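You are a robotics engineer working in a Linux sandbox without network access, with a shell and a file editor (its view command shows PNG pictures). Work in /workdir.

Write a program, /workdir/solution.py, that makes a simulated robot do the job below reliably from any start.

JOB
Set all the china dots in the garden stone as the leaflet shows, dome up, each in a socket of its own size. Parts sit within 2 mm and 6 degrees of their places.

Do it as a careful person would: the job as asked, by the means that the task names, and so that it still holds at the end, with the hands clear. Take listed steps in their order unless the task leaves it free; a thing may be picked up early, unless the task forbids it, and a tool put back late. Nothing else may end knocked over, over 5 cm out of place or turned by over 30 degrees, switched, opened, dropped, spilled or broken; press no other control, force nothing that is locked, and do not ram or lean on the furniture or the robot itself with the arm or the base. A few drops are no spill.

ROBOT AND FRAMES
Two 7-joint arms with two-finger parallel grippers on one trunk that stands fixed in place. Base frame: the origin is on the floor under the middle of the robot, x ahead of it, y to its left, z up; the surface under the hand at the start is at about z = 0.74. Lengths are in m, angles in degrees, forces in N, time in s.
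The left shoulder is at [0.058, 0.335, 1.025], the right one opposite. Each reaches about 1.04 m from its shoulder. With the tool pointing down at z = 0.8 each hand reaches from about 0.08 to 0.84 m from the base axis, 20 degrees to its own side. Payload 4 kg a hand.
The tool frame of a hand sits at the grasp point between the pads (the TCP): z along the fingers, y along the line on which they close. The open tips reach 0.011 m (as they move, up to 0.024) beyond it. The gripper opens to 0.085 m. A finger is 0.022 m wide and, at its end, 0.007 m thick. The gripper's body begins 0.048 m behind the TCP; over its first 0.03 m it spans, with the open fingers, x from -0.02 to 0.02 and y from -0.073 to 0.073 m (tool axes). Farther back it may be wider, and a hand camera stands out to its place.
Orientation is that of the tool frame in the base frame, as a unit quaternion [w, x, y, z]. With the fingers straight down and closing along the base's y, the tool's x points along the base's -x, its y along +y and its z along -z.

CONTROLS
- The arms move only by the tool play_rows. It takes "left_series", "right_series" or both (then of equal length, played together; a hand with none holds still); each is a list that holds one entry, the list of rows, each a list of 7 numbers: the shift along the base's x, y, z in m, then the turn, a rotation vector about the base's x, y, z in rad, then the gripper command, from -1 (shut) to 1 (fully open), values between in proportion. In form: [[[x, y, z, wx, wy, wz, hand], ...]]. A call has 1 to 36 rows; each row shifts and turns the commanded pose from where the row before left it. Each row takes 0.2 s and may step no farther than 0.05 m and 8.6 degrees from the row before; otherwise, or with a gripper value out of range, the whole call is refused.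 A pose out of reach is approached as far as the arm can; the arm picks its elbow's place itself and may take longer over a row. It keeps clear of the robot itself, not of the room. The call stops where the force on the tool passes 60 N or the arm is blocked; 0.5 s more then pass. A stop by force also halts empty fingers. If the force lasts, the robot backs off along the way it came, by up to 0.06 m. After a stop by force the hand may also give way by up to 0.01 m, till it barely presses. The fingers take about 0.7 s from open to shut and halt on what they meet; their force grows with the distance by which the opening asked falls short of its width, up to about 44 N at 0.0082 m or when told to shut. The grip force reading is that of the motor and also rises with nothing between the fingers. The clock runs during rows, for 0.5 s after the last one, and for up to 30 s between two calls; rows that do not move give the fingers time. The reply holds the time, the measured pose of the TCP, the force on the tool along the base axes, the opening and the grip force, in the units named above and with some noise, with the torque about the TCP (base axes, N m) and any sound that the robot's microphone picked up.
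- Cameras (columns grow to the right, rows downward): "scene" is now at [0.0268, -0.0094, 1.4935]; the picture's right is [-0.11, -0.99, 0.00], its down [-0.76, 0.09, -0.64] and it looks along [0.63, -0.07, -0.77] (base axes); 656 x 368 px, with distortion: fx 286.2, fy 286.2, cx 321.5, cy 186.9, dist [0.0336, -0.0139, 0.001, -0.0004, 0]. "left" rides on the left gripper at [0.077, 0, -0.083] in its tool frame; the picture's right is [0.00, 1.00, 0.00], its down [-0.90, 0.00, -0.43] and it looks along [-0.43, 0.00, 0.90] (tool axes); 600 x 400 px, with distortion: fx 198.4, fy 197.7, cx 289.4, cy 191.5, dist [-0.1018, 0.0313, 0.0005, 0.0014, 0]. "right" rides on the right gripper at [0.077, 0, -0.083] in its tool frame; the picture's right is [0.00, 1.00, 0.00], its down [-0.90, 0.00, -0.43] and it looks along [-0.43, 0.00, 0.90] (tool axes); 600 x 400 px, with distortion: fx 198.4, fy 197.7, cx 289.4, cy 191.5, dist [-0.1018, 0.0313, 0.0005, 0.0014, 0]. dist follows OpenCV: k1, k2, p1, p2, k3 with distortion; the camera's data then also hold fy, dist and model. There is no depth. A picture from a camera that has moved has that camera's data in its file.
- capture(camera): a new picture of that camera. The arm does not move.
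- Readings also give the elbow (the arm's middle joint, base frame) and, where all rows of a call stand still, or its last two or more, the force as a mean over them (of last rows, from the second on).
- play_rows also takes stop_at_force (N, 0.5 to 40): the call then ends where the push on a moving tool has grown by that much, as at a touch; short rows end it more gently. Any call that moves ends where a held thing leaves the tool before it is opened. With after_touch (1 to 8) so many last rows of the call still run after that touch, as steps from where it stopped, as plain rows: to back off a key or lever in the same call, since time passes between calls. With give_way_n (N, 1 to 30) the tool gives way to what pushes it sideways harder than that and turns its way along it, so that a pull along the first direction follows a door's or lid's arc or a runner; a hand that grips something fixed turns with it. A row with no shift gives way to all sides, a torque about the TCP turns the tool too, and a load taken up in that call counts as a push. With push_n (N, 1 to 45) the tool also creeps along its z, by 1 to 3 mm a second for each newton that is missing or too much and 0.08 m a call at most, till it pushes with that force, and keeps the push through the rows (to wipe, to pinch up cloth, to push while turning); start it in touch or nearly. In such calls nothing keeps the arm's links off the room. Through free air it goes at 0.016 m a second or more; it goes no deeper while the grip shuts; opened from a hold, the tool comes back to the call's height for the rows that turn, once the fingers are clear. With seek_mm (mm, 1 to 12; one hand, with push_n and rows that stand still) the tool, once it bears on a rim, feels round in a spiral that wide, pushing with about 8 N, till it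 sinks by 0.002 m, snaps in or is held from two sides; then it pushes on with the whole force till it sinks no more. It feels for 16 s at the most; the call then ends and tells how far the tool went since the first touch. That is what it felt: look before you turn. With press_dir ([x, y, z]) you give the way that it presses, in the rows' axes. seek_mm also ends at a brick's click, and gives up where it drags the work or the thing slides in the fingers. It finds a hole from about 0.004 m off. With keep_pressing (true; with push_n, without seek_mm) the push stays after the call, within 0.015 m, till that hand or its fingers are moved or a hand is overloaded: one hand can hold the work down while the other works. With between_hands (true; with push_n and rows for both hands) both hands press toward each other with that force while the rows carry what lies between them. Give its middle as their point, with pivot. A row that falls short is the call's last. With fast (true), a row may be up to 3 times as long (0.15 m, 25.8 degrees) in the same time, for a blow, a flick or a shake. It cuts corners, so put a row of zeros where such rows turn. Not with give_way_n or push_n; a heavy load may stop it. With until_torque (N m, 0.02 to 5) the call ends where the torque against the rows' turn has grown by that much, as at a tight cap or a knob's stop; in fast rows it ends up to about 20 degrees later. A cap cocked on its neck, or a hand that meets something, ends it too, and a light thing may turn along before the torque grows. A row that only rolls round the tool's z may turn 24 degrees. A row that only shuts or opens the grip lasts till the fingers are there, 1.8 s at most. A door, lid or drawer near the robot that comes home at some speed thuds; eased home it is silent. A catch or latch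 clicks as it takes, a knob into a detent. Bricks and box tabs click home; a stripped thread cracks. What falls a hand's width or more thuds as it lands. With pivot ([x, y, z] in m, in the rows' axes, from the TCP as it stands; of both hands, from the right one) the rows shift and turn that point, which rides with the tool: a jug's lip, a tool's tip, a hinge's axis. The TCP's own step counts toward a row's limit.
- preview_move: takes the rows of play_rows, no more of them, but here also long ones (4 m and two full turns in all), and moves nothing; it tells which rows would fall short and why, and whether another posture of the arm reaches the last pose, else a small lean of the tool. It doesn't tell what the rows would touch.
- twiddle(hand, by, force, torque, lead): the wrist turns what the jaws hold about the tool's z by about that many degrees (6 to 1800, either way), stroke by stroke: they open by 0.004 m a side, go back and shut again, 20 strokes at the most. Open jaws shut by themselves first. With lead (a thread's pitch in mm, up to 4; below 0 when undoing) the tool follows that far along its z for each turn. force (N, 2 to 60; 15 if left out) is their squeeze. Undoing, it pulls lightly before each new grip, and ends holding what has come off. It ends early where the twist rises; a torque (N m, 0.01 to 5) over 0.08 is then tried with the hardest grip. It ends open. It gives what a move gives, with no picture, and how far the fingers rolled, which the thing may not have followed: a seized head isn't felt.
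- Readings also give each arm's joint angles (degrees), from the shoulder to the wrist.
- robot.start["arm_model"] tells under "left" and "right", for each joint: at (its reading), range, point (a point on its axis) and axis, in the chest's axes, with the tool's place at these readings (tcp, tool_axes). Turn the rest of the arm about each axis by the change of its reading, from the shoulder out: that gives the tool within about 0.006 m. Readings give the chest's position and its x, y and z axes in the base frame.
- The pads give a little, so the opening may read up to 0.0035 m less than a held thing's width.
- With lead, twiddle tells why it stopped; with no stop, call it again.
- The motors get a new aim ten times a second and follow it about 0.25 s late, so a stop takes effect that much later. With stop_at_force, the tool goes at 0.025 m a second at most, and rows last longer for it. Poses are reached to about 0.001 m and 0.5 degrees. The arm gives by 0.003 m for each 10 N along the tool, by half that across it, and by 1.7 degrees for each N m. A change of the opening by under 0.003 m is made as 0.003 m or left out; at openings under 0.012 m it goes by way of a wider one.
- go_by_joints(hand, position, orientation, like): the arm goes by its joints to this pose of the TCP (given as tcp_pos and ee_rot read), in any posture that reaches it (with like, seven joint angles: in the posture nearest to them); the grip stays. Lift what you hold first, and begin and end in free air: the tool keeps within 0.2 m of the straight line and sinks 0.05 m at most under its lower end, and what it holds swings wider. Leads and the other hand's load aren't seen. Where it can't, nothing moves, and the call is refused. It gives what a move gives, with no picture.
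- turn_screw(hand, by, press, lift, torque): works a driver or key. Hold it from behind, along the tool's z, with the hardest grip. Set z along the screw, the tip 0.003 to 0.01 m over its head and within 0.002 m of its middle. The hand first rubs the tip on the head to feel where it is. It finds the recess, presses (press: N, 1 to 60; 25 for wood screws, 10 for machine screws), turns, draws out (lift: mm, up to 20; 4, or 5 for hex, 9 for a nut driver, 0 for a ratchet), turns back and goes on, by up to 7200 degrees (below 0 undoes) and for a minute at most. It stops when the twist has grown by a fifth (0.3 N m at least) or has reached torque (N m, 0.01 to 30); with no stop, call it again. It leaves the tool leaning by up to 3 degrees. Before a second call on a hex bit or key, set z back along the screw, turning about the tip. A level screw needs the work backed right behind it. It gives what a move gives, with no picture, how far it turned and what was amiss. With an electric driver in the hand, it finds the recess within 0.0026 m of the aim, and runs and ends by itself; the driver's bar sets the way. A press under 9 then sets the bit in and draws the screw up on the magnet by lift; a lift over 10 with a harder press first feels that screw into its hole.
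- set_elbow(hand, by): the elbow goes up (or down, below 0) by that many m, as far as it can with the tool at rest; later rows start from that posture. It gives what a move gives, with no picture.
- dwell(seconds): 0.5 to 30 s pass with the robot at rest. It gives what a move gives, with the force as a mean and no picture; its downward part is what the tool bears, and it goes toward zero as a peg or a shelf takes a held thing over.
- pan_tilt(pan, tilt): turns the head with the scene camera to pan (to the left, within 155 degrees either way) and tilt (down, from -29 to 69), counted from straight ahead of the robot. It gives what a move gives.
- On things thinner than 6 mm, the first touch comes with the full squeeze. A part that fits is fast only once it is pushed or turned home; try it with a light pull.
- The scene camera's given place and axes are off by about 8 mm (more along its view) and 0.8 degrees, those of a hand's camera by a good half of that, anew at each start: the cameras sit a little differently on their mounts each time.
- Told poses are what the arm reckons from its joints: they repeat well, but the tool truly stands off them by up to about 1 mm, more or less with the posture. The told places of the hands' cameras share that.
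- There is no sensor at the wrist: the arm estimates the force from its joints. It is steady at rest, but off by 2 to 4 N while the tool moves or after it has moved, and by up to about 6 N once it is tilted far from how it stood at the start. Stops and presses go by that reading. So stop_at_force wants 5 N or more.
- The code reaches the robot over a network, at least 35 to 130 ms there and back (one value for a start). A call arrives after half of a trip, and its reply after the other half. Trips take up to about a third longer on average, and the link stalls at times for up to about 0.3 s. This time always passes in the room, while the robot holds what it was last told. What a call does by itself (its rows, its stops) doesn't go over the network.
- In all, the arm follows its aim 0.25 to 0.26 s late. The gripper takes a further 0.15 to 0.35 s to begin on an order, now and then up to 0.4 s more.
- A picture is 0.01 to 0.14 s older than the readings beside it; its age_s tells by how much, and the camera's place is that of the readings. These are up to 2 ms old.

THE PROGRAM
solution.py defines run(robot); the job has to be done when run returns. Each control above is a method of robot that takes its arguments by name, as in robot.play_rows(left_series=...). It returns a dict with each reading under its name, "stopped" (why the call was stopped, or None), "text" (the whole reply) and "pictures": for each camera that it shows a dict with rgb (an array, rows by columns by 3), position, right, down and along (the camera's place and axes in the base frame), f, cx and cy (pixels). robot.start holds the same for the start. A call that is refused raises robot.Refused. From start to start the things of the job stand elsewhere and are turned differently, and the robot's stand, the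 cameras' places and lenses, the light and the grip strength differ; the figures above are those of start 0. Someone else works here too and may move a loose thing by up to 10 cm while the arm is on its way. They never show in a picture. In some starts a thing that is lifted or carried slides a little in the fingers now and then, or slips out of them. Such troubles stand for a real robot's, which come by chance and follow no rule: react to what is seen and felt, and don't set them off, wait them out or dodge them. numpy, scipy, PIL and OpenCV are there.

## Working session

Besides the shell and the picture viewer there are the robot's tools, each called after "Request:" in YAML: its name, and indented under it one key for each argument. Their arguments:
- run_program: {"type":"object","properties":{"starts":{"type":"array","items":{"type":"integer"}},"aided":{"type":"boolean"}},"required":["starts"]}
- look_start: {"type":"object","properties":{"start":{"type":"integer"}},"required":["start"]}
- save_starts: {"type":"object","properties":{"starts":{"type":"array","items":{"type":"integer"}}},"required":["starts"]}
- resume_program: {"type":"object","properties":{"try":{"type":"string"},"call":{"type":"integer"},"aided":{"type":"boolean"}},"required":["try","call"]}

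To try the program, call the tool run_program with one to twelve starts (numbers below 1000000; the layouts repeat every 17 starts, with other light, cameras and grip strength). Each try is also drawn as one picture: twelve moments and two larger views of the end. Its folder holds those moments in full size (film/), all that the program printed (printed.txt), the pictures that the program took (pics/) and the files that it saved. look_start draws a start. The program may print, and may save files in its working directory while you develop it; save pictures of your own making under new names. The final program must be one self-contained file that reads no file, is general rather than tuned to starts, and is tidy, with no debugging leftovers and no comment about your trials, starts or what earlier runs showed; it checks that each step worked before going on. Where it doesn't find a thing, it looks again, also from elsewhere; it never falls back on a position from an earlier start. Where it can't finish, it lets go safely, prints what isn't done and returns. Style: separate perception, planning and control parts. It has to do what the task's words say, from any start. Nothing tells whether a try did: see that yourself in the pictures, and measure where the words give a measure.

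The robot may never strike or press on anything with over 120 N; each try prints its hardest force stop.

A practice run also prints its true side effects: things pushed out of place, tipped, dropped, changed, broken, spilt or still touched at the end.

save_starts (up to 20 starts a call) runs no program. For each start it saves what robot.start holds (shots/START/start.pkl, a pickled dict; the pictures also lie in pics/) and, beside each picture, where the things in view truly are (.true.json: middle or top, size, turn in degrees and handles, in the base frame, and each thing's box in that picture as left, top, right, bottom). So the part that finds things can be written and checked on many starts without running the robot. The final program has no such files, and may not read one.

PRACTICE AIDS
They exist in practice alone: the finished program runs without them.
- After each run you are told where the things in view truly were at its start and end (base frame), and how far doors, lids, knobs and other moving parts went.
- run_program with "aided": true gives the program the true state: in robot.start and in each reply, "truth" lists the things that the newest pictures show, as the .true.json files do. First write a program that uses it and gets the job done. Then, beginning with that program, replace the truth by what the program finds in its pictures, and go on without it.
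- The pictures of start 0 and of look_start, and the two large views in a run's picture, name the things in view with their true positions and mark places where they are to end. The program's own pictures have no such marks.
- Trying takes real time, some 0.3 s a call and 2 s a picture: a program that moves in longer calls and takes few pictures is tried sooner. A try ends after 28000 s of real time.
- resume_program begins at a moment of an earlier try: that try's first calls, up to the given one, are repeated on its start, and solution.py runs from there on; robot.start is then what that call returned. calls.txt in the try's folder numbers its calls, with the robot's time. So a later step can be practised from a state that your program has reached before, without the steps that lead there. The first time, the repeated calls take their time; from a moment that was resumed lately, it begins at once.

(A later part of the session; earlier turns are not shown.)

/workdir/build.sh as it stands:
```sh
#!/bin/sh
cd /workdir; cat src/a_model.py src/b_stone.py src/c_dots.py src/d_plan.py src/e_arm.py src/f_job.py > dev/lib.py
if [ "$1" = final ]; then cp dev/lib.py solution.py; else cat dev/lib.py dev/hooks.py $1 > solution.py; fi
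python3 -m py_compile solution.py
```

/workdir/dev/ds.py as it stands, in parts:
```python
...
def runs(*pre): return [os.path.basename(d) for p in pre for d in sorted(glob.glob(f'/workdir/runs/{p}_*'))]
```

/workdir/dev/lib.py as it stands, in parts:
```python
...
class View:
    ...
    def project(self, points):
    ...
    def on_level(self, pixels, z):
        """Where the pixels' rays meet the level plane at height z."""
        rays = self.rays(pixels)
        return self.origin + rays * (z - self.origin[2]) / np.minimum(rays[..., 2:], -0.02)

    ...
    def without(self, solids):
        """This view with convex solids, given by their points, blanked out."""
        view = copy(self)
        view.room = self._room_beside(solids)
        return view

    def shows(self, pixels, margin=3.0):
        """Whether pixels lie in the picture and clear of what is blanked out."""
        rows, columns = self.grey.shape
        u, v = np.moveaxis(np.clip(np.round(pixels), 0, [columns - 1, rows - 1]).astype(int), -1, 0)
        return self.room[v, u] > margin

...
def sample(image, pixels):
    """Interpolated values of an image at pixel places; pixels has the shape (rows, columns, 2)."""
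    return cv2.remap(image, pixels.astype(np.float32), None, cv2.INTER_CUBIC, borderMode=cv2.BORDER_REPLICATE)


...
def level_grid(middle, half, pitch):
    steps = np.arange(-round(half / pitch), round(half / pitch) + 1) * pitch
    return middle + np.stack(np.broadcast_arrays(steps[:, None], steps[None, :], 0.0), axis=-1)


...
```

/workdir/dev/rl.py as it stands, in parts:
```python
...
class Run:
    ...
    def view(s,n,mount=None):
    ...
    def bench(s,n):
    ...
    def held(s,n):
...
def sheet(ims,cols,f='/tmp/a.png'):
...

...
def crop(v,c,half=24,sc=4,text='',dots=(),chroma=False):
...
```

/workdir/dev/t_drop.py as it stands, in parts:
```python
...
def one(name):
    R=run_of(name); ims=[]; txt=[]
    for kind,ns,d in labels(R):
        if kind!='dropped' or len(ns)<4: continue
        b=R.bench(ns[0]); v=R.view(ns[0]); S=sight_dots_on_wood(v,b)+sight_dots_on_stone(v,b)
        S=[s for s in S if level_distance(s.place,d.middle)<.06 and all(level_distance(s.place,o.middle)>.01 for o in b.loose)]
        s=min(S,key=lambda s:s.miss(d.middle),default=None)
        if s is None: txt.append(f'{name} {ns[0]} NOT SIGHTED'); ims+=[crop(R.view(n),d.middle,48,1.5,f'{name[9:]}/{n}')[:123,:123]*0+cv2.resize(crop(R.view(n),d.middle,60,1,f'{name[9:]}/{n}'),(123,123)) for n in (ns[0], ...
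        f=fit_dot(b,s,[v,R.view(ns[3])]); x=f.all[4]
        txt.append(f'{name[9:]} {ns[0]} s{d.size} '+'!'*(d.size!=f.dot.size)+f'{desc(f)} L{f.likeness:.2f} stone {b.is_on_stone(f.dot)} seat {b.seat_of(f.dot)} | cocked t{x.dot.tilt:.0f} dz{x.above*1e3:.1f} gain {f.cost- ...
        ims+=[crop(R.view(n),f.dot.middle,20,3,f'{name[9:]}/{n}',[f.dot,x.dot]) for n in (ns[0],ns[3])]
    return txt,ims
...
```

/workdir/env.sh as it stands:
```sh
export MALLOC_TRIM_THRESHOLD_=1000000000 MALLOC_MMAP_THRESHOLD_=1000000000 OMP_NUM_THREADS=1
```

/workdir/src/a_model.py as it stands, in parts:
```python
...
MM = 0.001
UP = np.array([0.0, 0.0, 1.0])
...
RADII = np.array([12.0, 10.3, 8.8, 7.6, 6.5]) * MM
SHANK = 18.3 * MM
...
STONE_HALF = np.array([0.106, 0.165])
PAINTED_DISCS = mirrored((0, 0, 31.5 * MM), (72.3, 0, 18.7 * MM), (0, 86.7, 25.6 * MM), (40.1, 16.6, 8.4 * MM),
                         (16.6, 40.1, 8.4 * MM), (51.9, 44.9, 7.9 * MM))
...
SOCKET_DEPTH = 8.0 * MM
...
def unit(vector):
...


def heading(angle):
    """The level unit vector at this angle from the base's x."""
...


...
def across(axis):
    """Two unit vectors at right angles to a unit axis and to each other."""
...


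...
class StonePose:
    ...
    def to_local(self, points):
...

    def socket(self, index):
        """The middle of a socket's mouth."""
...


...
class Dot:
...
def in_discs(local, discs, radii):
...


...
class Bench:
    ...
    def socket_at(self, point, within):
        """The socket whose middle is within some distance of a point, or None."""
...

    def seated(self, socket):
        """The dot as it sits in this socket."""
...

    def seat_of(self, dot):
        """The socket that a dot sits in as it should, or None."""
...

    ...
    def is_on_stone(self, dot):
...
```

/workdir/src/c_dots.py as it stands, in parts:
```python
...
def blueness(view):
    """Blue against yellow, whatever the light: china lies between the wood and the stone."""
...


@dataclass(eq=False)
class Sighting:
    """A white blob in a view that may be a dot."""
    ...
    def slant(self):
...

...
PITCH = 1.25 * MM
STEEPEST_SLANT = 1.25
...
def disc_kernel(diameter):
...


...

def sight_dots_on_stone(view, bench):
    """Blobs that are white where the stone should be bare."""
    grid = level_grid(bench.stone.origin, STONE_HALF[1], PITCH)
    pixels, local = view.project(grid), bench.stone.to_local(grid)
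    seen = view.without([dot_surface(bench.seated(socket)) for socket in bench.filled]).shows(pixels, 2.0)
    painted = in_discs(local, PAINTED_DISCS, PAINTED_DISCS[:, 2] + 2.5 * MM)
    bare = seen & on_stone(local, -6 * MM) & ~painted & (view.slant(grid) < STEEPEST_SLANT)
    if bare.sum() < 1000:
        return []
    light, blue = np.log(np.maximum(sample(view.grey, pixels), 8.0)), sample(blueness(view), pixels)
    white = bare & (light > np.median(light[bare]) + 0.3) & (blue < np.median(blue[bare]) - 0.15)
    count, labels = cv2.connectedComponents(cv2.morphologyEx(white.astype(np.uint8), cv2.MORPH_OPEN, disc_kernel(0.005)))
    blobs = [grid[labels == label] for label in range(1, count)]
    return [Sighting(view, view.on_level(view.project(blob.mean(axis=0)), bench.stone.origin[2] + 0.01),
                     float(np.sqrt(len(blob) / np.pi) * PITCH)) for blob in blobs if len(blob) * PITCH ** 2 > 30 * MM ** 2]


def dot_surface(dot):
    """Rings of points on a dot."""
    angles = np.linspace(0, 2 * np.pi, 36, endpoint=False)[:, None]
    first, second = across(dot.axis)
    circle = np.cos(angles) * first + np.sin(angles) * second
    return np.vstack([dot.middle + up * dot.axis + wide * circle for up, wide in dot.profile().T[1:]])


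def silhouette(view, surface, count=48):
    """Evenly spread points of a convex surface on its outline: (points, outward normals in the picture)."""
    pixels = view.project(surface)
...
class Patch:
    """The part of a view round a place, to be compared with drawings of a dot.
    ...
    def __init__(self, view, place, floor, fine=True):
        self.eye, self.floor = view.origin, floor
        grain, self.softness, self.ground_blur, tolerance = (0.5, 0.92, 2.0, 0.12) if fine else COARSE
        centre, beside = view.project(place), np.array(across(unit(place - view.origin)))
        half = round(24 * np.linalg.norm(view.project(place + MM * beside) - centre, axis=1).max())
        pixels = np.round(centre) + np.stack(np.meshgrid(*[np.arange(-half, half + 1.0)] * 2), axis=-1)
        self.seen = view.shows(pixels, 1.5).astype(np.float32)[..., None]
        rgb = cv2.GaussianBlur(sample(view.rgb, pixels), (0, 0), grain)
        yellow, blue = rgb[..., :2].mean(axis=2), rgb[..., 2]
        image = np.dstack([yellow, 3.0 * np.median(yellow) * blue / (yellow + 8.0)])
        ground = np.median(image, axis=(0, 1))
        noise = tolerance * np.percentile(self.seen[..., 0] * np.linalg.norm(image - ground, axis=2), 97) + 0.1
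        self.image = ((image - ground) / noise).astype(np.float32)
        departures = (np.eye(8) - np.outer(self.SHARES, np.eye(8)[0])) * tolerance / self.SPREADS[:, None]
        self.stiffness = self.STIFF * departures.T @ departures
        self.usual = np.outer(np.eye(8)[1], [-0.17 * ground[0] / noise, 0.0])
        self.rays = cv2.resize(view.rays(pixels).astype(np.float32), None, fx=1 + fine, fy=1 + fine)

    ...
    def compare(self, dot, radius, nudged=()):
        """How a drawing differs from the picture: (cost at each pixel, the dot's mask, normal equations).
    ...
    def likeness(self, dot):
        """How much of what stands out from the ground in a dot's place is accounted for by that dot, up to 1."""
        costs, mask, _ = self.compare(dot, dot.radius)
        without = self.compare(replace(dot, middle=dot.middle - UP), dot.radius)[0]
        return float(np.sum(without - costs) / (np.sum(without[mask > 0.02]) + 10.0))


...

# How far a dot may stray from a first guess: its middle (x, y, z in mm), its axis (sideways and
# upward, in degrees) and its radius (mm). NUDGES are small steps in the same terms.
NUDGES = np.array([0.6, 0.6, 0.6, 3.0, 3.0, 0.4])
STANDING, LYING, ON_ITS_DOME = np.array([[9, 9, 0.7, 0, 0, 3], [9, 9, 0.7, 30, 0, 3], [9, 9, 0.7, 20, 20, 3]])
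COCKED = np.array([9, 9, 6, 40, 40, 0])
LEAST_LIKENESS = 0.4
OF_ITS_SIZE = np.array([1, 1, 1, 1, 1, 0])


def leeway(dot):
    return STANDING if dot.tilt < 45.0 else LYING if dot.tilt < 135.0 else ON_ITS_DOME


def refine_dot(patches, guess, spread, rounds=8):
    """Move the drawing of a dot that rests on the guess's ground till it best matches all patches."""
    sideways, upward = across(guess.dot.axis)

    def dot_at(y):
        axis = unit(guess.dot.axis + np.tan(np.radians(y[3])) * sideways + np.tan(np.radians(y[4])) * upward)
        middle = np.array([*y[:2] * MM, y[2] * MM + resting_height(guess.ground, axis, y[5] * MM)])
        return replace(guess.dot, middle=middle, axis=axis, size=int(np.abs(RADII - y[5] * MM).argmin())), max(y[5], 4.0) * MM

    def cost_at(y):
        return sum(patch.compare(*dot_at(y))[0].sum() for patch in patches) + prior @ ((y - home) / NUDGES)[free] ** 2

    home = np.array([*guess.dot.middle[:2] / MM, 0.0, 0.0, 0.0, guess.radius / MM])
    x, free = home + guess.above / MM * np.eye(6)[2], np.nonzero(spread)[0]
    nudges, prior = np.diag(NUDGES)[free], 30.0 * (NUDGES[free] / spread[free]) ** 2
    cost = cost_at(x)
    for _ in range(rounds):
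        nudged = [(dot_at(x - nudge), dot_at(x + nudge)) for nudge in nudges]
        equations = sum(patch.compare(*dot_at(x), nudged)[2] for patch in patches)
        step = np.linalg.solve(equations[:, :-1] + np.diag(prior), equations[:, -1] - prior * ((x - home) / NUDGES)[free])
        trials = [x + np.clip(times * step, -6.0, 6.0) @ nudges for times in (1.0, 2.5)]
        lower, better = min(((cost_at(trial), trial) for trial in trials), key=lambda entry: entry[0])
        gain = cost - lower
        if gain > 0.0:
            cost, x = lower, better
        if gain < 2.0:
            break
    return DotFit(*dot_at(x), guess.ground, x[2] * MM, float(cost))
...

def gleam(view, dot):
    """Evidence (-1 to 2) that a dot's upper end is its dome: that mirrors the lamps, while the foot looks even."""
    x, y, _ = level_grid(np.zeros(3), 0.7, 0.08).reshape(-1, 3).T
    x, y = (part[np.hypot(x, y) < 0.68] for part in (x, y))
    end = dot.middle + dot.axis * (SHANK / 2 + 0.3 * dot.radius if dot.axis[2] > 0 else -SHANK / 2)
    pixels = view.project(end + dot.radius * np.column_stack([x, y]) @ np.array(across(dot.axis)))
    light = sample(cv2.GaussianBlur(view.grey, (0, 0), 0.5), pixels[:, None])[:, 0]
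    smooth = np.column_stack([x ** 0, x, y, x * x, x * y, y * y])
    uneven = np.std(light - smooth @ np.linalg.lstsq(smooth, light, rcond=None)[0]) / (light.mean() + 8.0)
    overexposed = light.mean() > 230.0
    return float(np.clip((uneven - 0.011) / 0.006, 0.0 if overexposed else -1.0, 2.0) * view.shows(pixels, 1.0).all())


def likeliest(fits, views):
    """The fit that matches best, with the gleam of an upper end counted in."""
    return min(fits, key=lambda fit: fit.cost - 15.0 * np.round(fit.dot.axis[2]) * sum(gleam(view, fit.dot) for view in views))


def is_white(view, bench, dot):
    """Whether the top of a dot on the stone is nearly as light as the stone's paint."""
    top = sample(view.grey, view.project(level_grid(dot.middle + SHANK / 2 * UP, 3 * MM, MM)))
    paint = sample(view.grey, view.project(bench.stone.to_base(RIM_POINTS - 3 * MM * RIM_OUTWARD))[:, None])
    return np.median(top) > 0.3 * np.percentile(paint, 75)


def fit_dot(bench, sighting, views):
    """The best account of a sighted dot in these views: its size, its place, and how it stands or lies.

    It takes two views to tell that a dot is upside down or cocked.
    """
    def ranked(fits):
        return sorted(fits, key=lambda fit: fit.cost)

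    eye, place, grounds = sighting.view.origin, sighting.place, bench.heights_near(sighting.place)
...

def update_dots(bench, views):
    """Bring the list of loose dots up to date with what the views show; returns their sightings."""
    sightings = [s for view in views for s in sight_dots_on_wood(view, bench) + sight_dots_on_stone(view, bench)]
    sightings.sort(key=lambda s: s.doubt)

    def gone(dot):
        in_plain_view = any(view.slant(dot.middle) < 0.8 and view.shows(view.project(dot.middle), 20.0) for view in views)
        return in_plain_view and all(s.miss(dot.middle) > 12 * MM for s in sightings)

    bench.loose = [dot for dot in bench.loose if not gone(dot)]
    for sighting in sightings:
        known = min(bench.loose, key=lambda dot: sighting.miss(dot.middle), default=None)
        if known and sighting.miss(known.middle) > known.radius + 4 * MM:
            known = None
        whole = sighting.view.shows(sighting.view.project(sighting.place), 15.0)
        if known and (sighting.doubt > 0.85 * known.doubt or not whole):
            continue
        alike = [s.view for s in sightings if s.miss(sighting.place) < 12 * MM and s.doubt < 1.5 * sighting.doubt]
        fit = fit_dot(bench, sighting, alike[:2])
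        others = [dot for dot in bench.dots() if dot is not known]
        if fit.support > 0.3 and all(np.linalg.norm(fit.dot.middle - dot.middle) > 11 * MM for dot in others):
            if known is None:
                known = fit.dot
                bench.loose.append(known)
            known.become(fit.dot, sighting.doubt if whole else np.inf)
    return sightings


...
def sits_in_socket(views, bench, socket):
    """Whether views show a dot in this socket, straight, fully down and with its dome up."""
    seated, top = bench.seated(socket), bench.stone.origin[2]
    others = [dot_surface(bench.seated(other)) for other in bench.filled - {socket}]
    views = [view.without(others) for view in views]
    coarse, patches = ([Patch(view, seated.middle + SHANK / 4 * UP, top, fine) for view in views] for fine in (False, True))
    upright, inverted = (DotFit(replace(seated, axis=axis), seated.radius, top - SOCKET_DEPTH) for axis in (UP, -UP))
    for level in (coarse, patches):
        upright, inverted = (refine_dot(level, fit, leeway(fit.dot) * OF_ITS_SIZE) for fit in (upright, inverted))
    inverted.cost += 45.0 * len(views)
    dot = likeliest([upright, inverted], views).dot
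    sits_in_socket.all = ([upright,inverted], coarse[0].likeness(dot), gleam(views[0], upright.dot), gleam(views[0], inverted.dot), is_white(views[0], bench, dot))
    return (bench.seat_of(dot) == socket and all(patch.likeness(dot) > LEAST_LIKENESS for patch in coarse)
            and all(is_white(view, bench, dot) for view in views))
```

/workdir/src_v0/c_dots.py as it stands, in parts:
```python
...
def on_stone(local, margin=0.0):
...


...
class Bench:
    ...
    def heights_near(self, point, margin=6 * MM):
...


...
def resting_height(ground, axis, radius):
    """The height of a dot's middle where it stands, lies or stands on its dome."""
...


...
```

View /tmp/a.png

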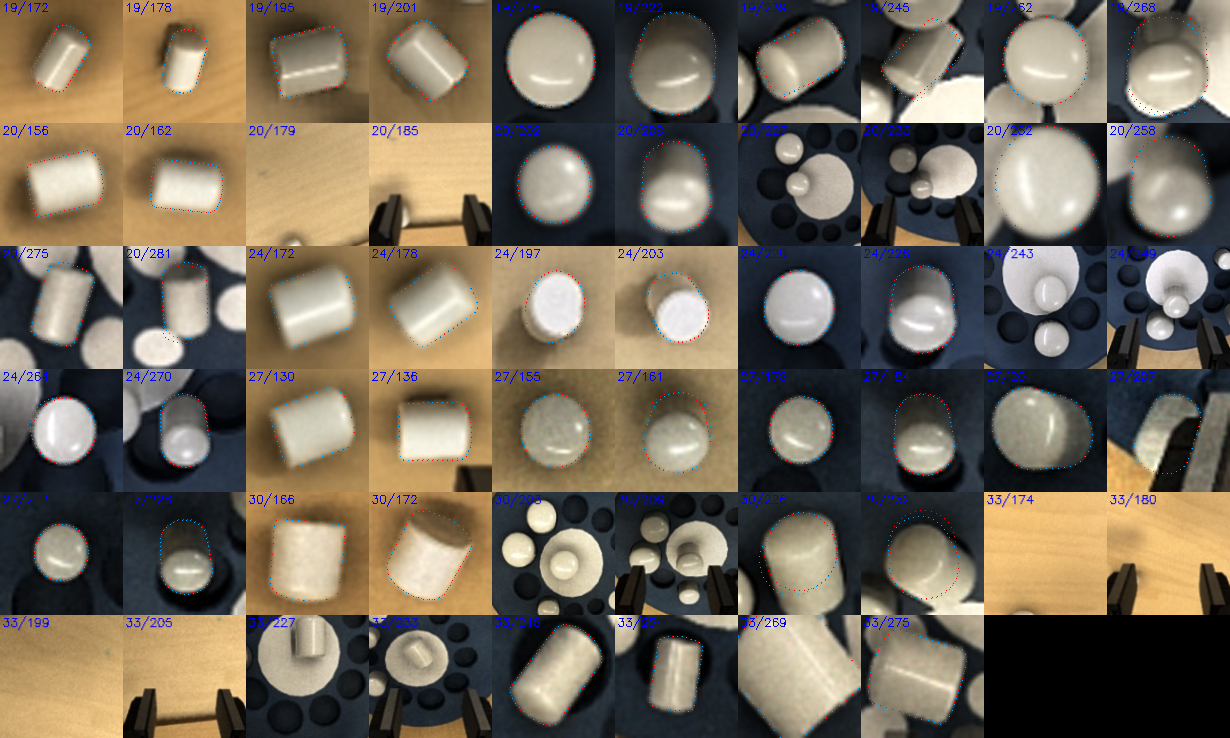

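```bash
cd /workdir && python3 - <<'E'
s=open('src/c_dots.py').read()
a=s.index("def sight_dots_on_stone"); b=s.index("def dot_surface")
s=s[:a]+'''def sight_dots_on_stone(view, bench):
    """Blobs that are white where the stone should be bare, or shaded where it should be even paint."""
    grid = level_grid(bench.stone.origin, STONE_HALF[1], PITCH)
    pixels, local = view.project(grid), bench.stone.to_local(grid)
    seen = view.without([dot_surface(bench.seated(socket)) for socket in bench.filled]).shows(pixels, 2.0)
    seen &= on_stone(local, -6 * MM) & (view.slant(grid) < STEEPEST_SLANT)
    bare = seen & ~in_discs(local, PAINTED_DISCS, PAINTED_DISCS[:, 2] + 2.5 * MM)
    paint = seen & in_discs(local, PAINTED_DISCS, PAINTED_DISCS[:, 2] - 3 * MM)
    if bare.sum() < 1000:
        return []
    light, blue = np.log(np.maximum(sample(view.grey, pixels), 8.0)), sample(blueness(view), pixels)
    white = bare & (light > np.median(light[bare]) + 0.3) & (blue < np.median(blue[bare]) - 0.15)
    white = cv2.morphologyEx(white.astype(np.uint8), cv2.MORPH_OPEN, disc_kernel(0.004))
    lightest = cv2.dilate(light * paint, disc_kernel(0.024))
    shaded = paint & (cv2.erode(np.where(lightest > 0, lightest, 9), disc_kernel(0.024)) - light > 0.1)
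    count, labels = cv2.connectedComponents(cv2.dilate(white | shaded, disc_kernel(0.007)))
    sightings = []
    for label in range(1, count):
        blob = grid[(labels == label) & (white | shaded).astype(bool)]
        if len(blob) * PITCH ** 2 > 30 * MM ** 2:
            middle, radius = cv2.minEnclosingCircle((blob[:, :2] / MM).astype(np.float32))
            place = view.on_level(view.project(np.append(middle, blob[0, 2] / MM) * MM), bench.stone.origin[2] + 0.012)
            sightings.append(Sighting(view, place, 0.75 * radius * MM))
    return sightings


'''+s[b:]
s=s.replace('''        return float(np.sum(without - costs) / (np.sum(without[mask > 0.02]) + 10.0))''','''        seen = np.sum(mask * self.seen) / (np.sum(mask) + 1.0)
        return float(min(1.3 * seen, 1.0) * np.sum(without - costs) / (np.sum(without[mask > 0.02]) + 10.0))''')
a=s.index("@dataclass\nclass DotFit"); b=s.index("def gleam")
s=s[:a]+'''# How far a dot may stray from a first guess: its middle (x, y, z in mm), its axis (sideways and
# upward, in degrees) and its radius (mm). NUDGES are small steps in the same terms.
STANDING, LYING = (9, 9, 0.7, 0, 0, 3), (9, 9, 0.7, 30, 0, 3)
ON_ITS_DOME, COCKED = (9, 9, 0.7, 20, 20, 3), (9, 9, 6, 40, 40, 3)
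NUDGES = np.array([0.6, 0.6, 0.6, 3.0, 3.0, 0.4])
LEAST_LIKENESS = 0.4


@dataclass
class DotFit:
    """An account of a dot that rests on a level ground in one of the ways above."""
    dot: Dot
    radius: float                       # as it is seen, which need not be that of its size
    ground: float
    rest: tuple
    above: float = 0.0                  # how far it is seen over that ground
    cost: float = np.inf
    likeness: float = 0.0               # in the view where it is least

    @classmethod
    def in_line(cls, sighting, ground, axis, rest):
        """A first guess, with the dot's bright upper part in the line of sight."""
        radius, upper = float(np.clip(sighting.radius, RADII[-1], RADII[0])), 0.4 * SHANK * abs(axis[2])
        eye, ray = sighting.view.origin, sighting.place - sighting.view.origin
        middle = eye + ray * (resting_height(ground, axis, radius) + upper - eye[2]) / ray[2] - upper * UP
        return cls(Dot(middle, axis, 0), radius, ground, rest)

    def end_for_end(self):
        dot = replace(self.dot, middle=self.dot.middle + 0.25 * self.radius * self.dot.axis, axis=-self.dot.axis)
        return replace(self, dot=dot, rest=ON_ITS_DOME if self.rest is STANDING else self.rest)

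    def is_like(self, other):
        return (self.ground, self.rest) == (other.ground, other.rest) and abs(self.dot.axis @ other.dot.axis) > 0.94

    def refined(self, patches, rounds=8, sized=False):
        """This account, moved till its drawing best matches all patches; if sized, with the radius of its size."""
        sideways, upward = across(self.dot.axis)

        def dot_at(y):
            axis = unit(self.dot.axis + np.tan(np.radians(y[3])) * sideways + np.tan(np.radians(y[4])) * upward)
            radius = max(y[5], 4.0) * MM
            middle = y[:3] * MM + resting_height(self.ground, axis, radius) * UP
            return Dot(middle, axis, int(np.abs(RADII - radius).argmin())), radius

        def cost_at(y):
            return sum(patch.compare(*dot_at(y))[0].sum() for patch in patches) + prior @ ((y - home) / NUDGES)[free] ** 2

        home = np.array([*self.dot.middle[:2], 0.0, 0.0, 0.0, self.dot.radius if sized else self.radius]) / MM
        free = np.nonzero(self.rest[:5] if sized else self.rest)[0]
        nudges, prior = np.diag(NUDGES)[free], 30.0 * (NUDGES[free] / np.take(self.rest, free)) ** 2
        x = home + self.above / MM * np.eye(6)[2]
        cost = cost_at(x)
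        for _ in range(rounds):
            nudged = [(dot_at(x - nudge), dot_at(x + nudge)) for nudge in nudges]
            equations = sum(patch.compare(*dot_at(x), nudged)[2] for patch in patches)
            step = np.linalg.solve(equations[:, :-1] + np.diag(prior), equations[:, -1] - prior * ((x - home) / NUDGES)[free])
            trials = [x + np.clip(times * step, -6.0, 6.0) @ nudges for times in (1.0, 2.5)]
            lower, better = min(((cost_at(trial), trial) for trial in trials), key=lambda entry: entry[0])
            gain = cost - lower
            if gain > 0.0:
                cost, x = lower, better
            if gain < 2.0:
                break
        return DotFit(*dot_at(x), self.ground, self.rest, x[2] * MM, float(cost))


'''+s[b:]
a=s.index("def likeliest"); b=s.index("def is_white")
s=s[:a]+'''def likeliest(fits, views):
    """The fit that matches best, with the gleam of an upper end counted in. A cocked dot has to be plain."""
    def odds(fit):
        shine = np.round(0.7 * fit.dot.axis[2]) * sum(gleam(view, fit.dot) for view in views)
        return fit.cost - 15.0 * shine + 50.0 * len(views) * (fit.rest is COCKED)

    return min(fits, key=odds)


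'''+s[b:]
a=s.index("def fit_dot"); b=s.index("def update_dots")
s=s[:a]+'''def first_guesses(bench, sighting):
    """The ways that a sighted dot may stand or lie, also in or across a socket."""
    grounds = bench.heights_near(sighting.place)
    ways = [(ground, UP, STANDING) for ground in grounds]
    ways += [(ground, heading(angle), LYING) for ground in grounds for angle in range(0, 180, 45)]
    if bench.socket_at(sighting.place, 20 * MM) is not None:
        ways.append((grounds[0] - SOCKET_DEPTH, UP, STANDING))
        ways += [(grounds[0] - SOCKET_DEPTH / 2, unit(heading(angle) + 0.8 * UP), COCKED) for angle in range(0, 360, 45)]
    return [DotFit.in_line(sighting, *way) for way in ways]


def fit_dot(bench, sighting, views):
    """The best account of a sighted dot in these views: its size, its place, and how it stands or lies.

    It takes two views to tell that a dot stands on its dome.
    """
    def ranked(fits):
        return sorted(fits, key=lambda fit: fit.cost)

    floor = bench.heights_near(sighting.place)[0]
    coarse, fine = ([Patch(view, sighting.place, floor, detail) for view in views] for detail in (False, True))
    rough = []
    for fit in ranked(guess.refined(coarse, 6) for guess in first_guesses(bench, sighting)):
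        if sum(other.rest is fit.rest for other in rough) < 2 and not any(fit.is_like(other) for other in rough):
            rough.append(fit)
    rough += [fit.end_for_end().refined(coarse, 3) for fit in rough if len(views) > 1 or fit.rest is not STANDING]
    fine_ = ranked(fit.refined(fine) for fit in rough)
    fits = [fit.refined(fine, 4, sized=True) for fit in fine_[:4]]
    best = likeliest(fits, views)
    extra = None
    if len(views) > 1:
        extra = replace(best, rest=COCKED).refined(coarse, sized=True).refined(fine, sized=True)
        best = likeliest([best, extra], views)
    best.likeness = min(patch.likeness(best.dot) for patch in coarse)
    best.all = (rough, fine_, fits, fine, extra)
    return best


'''+s[b:]
s=s.replace('''    upright, inverted = (DotFit(replace(seated, axis=axis), seated.radius, top - SOCKET_DEPTH) for axis in (UP, -UP))
    for level in (coarse, patches):
        upright, inverted = (refine_dot(level, fit, leeway(fit.dot) * OF_ITS_SIZE) for fit in (upright, inverted))
''','''    guess = DotFit(seated, seated.radius, top - SOCKET_DEPTH, STANDING)
    upright, inverted = (fit.refined(coarse, sized=True).refined(patches, sized=True) for fit in (guess, guess.end_for_end()))
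''')
s=s.replace("fit.support > 0.3","fit.likeness > LEAST_LIKENESS")
open('src/c_dots.py','w').write(s)
E
./build.sh; . ./env.sh; time python3 dev/t_drop.py | cut -c1-100
```

```text
19 172 s4 s4 r6.5 t90 az139 g748 c379 L0.83 stone False seat None | cocked t92 dz-1.2 gain 6
19 195 s2 s2 r8.8 t90 az109 g739 c1102 L0.84 stone False seat None | cocked t90 dz-1.4 gain 13
19 216 s1 s1 r10.3 t0 az0 g776 c1678 L0.90 stone True seat None | cocked t3 dz-1.3 gain 39
19 239 s3 !s1 r10.3 t0 az0 g776 c2229 L0.82 stone True seat None | cocked t1 dz-0.2 gain 6
19 262 s1 s1 r10.3 t0 az0 g776 c2781 L0.61 stone True seat None | cocked t9 dz-0.1 gain 26
20 156 s3 s3 r7.6 t90 az97 g749 c294 L0.96 stone False seat None | cocked t93 dz-1.0 gain 3
011_start20 179 NOT SIGHTED
20 202 s2 s2 r8.8 t0 az0 g777 c1054 L0.96 stone True seat None | cocked t4 dz0.4 gain 3
20 227 s2 s2 r8.8 t0 az0 g777 c2220 L0.67 stone True seat None | cocked t8 dz-1.4 gain 55
20 252 s1 s1 r10.3 t0 az0 g777 c1602 L0.85 stone True seat None | cocked t1 dz-0.5 gain 7
20 275 s4 !s3 r7.6 t89 az-5 g777 c4177 L0.50 stone True seat None | cocked t89 dz-2.5 gain 0
24 172 s2 s2 r8.8 t90 az104 g748 c373 L0.98 stone False seat None | cocked t90 dz-0.1 gain -1
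24 197 s3 s3 r7.6 t168 az-141 g739 c591 L0.90 stone False seat None | cocked t168 dz-1.0 gain 18
24 220 s2 s2 r8.8 t0 az0 g776 c1144 L0.88 stone True seat None | cocked t3 dz0.0 gain 2
24 243 s1 s1 r10.3 t0 az0 g776 c2081 L0.70 stone True seat None | cocked t15 dz-2.4 gain -12
24 264 s4 s4 r6.5 t0 az0 g776 c2820 L-0.01 stone True seat None | cocked t21 dz0.0 gain 39
27 130 s2 s2 r8.8 t90 az110 g749 c326 L0.94 stone False seat None | cocked t91 dz-0.8 gain 16
27 155 s1 s1 r10.3 t0 az0 g740 c1415 L0.76 stone False seat None | cocked t6 dz-1.4 gain 14
27 178 s3 s3 r7.6 t0 az0 g777 c1468 L0.90 stone True seat None | cocked t0 dz0.2 gain 3
27 201 s2 s2 r8.8 t0 az0 g777 c2618 L-0.21 stone True seat None | cocked t6 dz0.2 gain 5
27 222 s4 s4 r6.5 t0 az0 g777 c2181 L0.81 stone True seat None | cocked t2 dz0.6 gain 14
30 166 s1 s1 r10.3 t90 az1 g748 c461 L0.93 stone False seat None | cocked t88 dz-0.5 gain 15
30 203 s1 s1 r10.3 t0 az0 g777 c3433 L0.02 stone True seat None | cocked t4 dz0.3 gain -3
30 226 s2 s2 r8.8 t59 az-145 g773 c2336 L0.82 stone True seat None | cocked t59 dz-2.8 gain 0
011_start33 174 NOT SIGHTED
011_start33 199 NOT SIGHTED
33 227 s2 s2 r8.8 t90 az106 g777 c3444 L0.09 stone True seat None | cocked t78 dz-1.0 gain -131
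33 248 s4 s4 r6.5 t57 az-117 g773 c2109 L0.89 stone True seat None | cocked t57 dz-4.9 gain -1
33 269 s1 s1 r10.3 t90 az149 g777 c4055 L0.41 stone True seat None | cocked t89 dz0.2 gain -1
real	0m41.679s
user	1m17.353s
sys	0m0.226s
```

View /tmp/a.png

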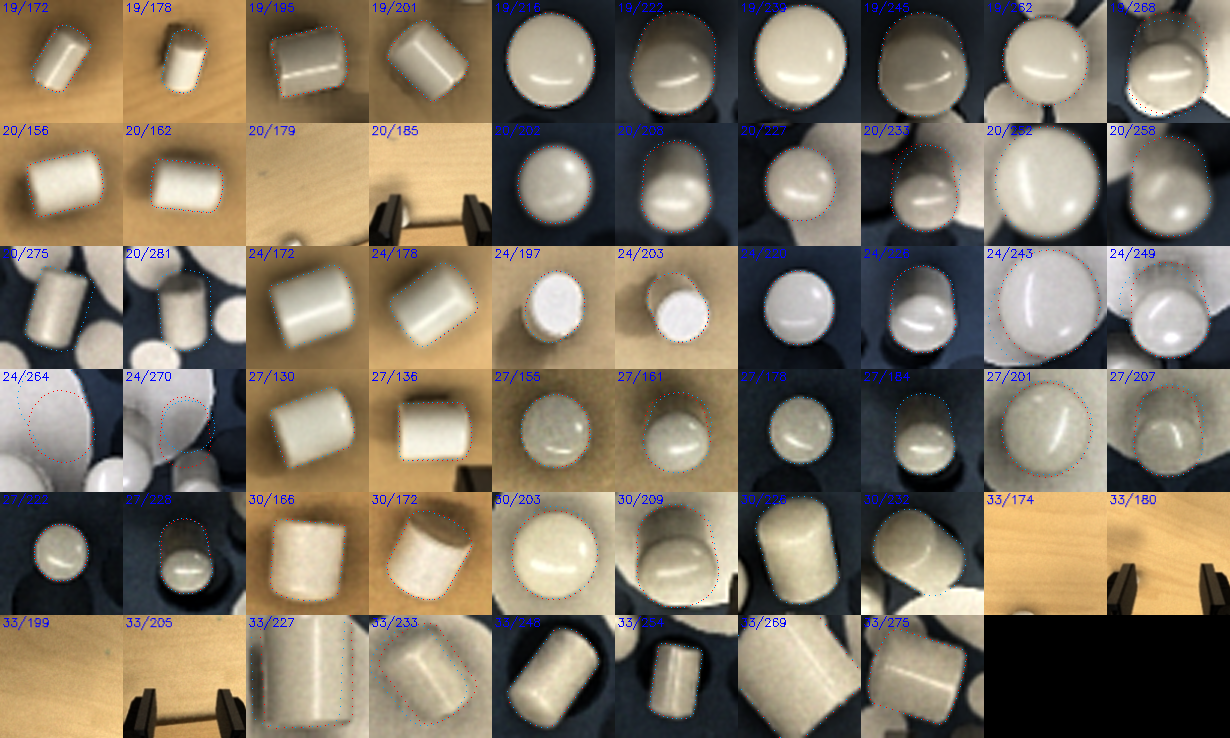

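```bash
cd /workdir && python3 - <<'E'
s=open('src/c_dots.py').read()
s=s.replace('''        ground = np.median(image, axis=(0, 1))
''','''        ring = self.seen * (np.abs(np.linalg.norm(pixels - centre, axis=2, keepdims=True) / half - 0.7) < 0.15) + 1e-6
        ground = np.sum(image * ring, axis=(0, 1)) / ring.sum()
''')
open('src/c_dots.py','w').write(s)
s=open('dev/t_drop.py').read()
s=s.replace("        f=fit_dot(b,s,[v,R.view(ns[3])]); x=f.all[4]\n","        f=fit_dot(b,s,[v,R.view(ns[3])]); x=f.all[4]; LF=[round(p.likeness(f.dot),2) for p in f.all[3]]\n        if not b.is_on_stone(f.dot): continue\n").replace("L{f.likeness:.2f} stone {b.is_on_stone(f.dot)} seat {b.seat_of(f.dot)}","L{f.likeness:.2f} {LF}")
open('dev/t_drop.py','w').write(s)
E
./build.sh; . ./env.sh; python3 dev/t_drop.py | cut -c1-100
cat > dev/t_ghost.py <<'E'
import sys; sys.path.insert(0,'/workdir/dev')
from t_all import *
def one(name):
    R=Run(name); out=[]
    for l in R.L[12::2]:
        if not l['mount'].any(): continue
        v=R.view(l['n']); b=R.bench(l['n'])
        if l['held']: v=v.without([dot_surface(R.held(l['n']))])
        for s in sight_dots_on_stone(v,b):
            f=fit_dot(b,s,[v]); out.append((f.likeness,crop(v,f.dot.middle,24,2,f'{name[9:]}/{l["n"]} {f.likeness:.2f}',[f.dot])))
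    return out
if __name__=='__main__':
    with Pool(2) as p: r=sum(p.map(one,runs('010')[:4]),[])
    r.sort(key=lambda x:-x[0]); print(len(r),np.round([x[0] for x in r],2)); sheet([x[1] for x in r[:36]],12)
E
time python3 dev/t_ghost.py
```

```text
19 216 s1 s1 r10.3 t0 az0 g776 c1510 L0.91 [0.61, 0.19] | cocked t3 dz-1.1 gain 36
19 239 s3 !s1 r10.3 t0 az0 g776 c2896 L0.81 [0.58, 0.28] | cocked t1 dz0.0 gain 6
19 262 s1 s1 r10.3 t0 az0 g776 c3262 L0.59 [0.22, -0.17] | cocked t9 dz-0.2 gain 32
011_start20 179 NOT SIGHTED
20 202 s2 s2 r8.8 t0 az0 g777 c957 L0.96 [0.65, 0.41] | cocked t4 dz0.5 gain 6
20 227 s2 s2 r8.8 t0 az0 g777 c2999 L0.66 [0.21, 0.03] | cocked t8 dz-1.1 gain 59
20 252 s1 s1 r10.3 t0 az0 g777 c1894 L0.83 [0.62, 0.24] | cocked t0 dz-0.2 gain 3
20 275 s4 s4 r6.5 t90 az-6 g777 c4430 L0.58 [0.54, 0.49] | cocked t90 dz0.0 gain 1
24 220 s2 s2 r8.8 t0 az0 g776 c1052 L0.88 [0.67, 0.44] | cocked t3 dz-0.0 gain 3
24 243 s1 s1 r10.3 t0 az0 g776 c2948 L0.63 [-0.04, 0.3] | cocked t17 dz-2.3 gain -23
24 264 s4 s4 r6.5 t0 az0 g776 c3391 L0.02 [-0.3, -0.71] | cocked t10 dz0.5 gain 19
27 178 s3 s3 r7.6 t0 az0 g777 c1412 L0.91 [0.63, 0.57] | cocked t2 dz0.1 gain 7
27 201 s2 s2 r8.8 t0 az0 g777 c3337 L-0.19 [-0.43, 0.01] | cocked t6 dz0.3 gain 10
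27 222 s4 s4 r6.5 t0 az0 g777 c2038 L0.81 [0.69, 0.5] | cocked t2 dz0.6 gain 14
30 203 s1 s1 r10.3 t0 az0 g777 c3362 L0.02 [-0.07, -0.06] | cocked t4 dz0.0 gain 4
30 226 s2 s2 r8.8 t60 az-145 g773 c2828 L0.79 [0.46, 0.37] | cocked t60 dz-2.7 gain 0
011_start33 174 NOT SIGHTED
011_start33 199 NOT SIGHTED
33 227 s2 s2 r8.8 t90 az106 g777 c3555 L0.07 [-0.19, -0.14] | cocked t76 dz-1.6 gain -154
33 248 s4 s4 r6.5 t57 az-116 g773 c2244 L0.87 [0.63, 0.54] | cocked t58 dz-5.0 gain -2
33 269 s1 s1 r10.3 t90 az149 g777 c5714 L0.41 [-0.1, 0.21] | cocked t87 dz-0.1 gain -7
1 [0.53]
real	0m20.619s
user	0m36.996s
sys	0m0.269s
```

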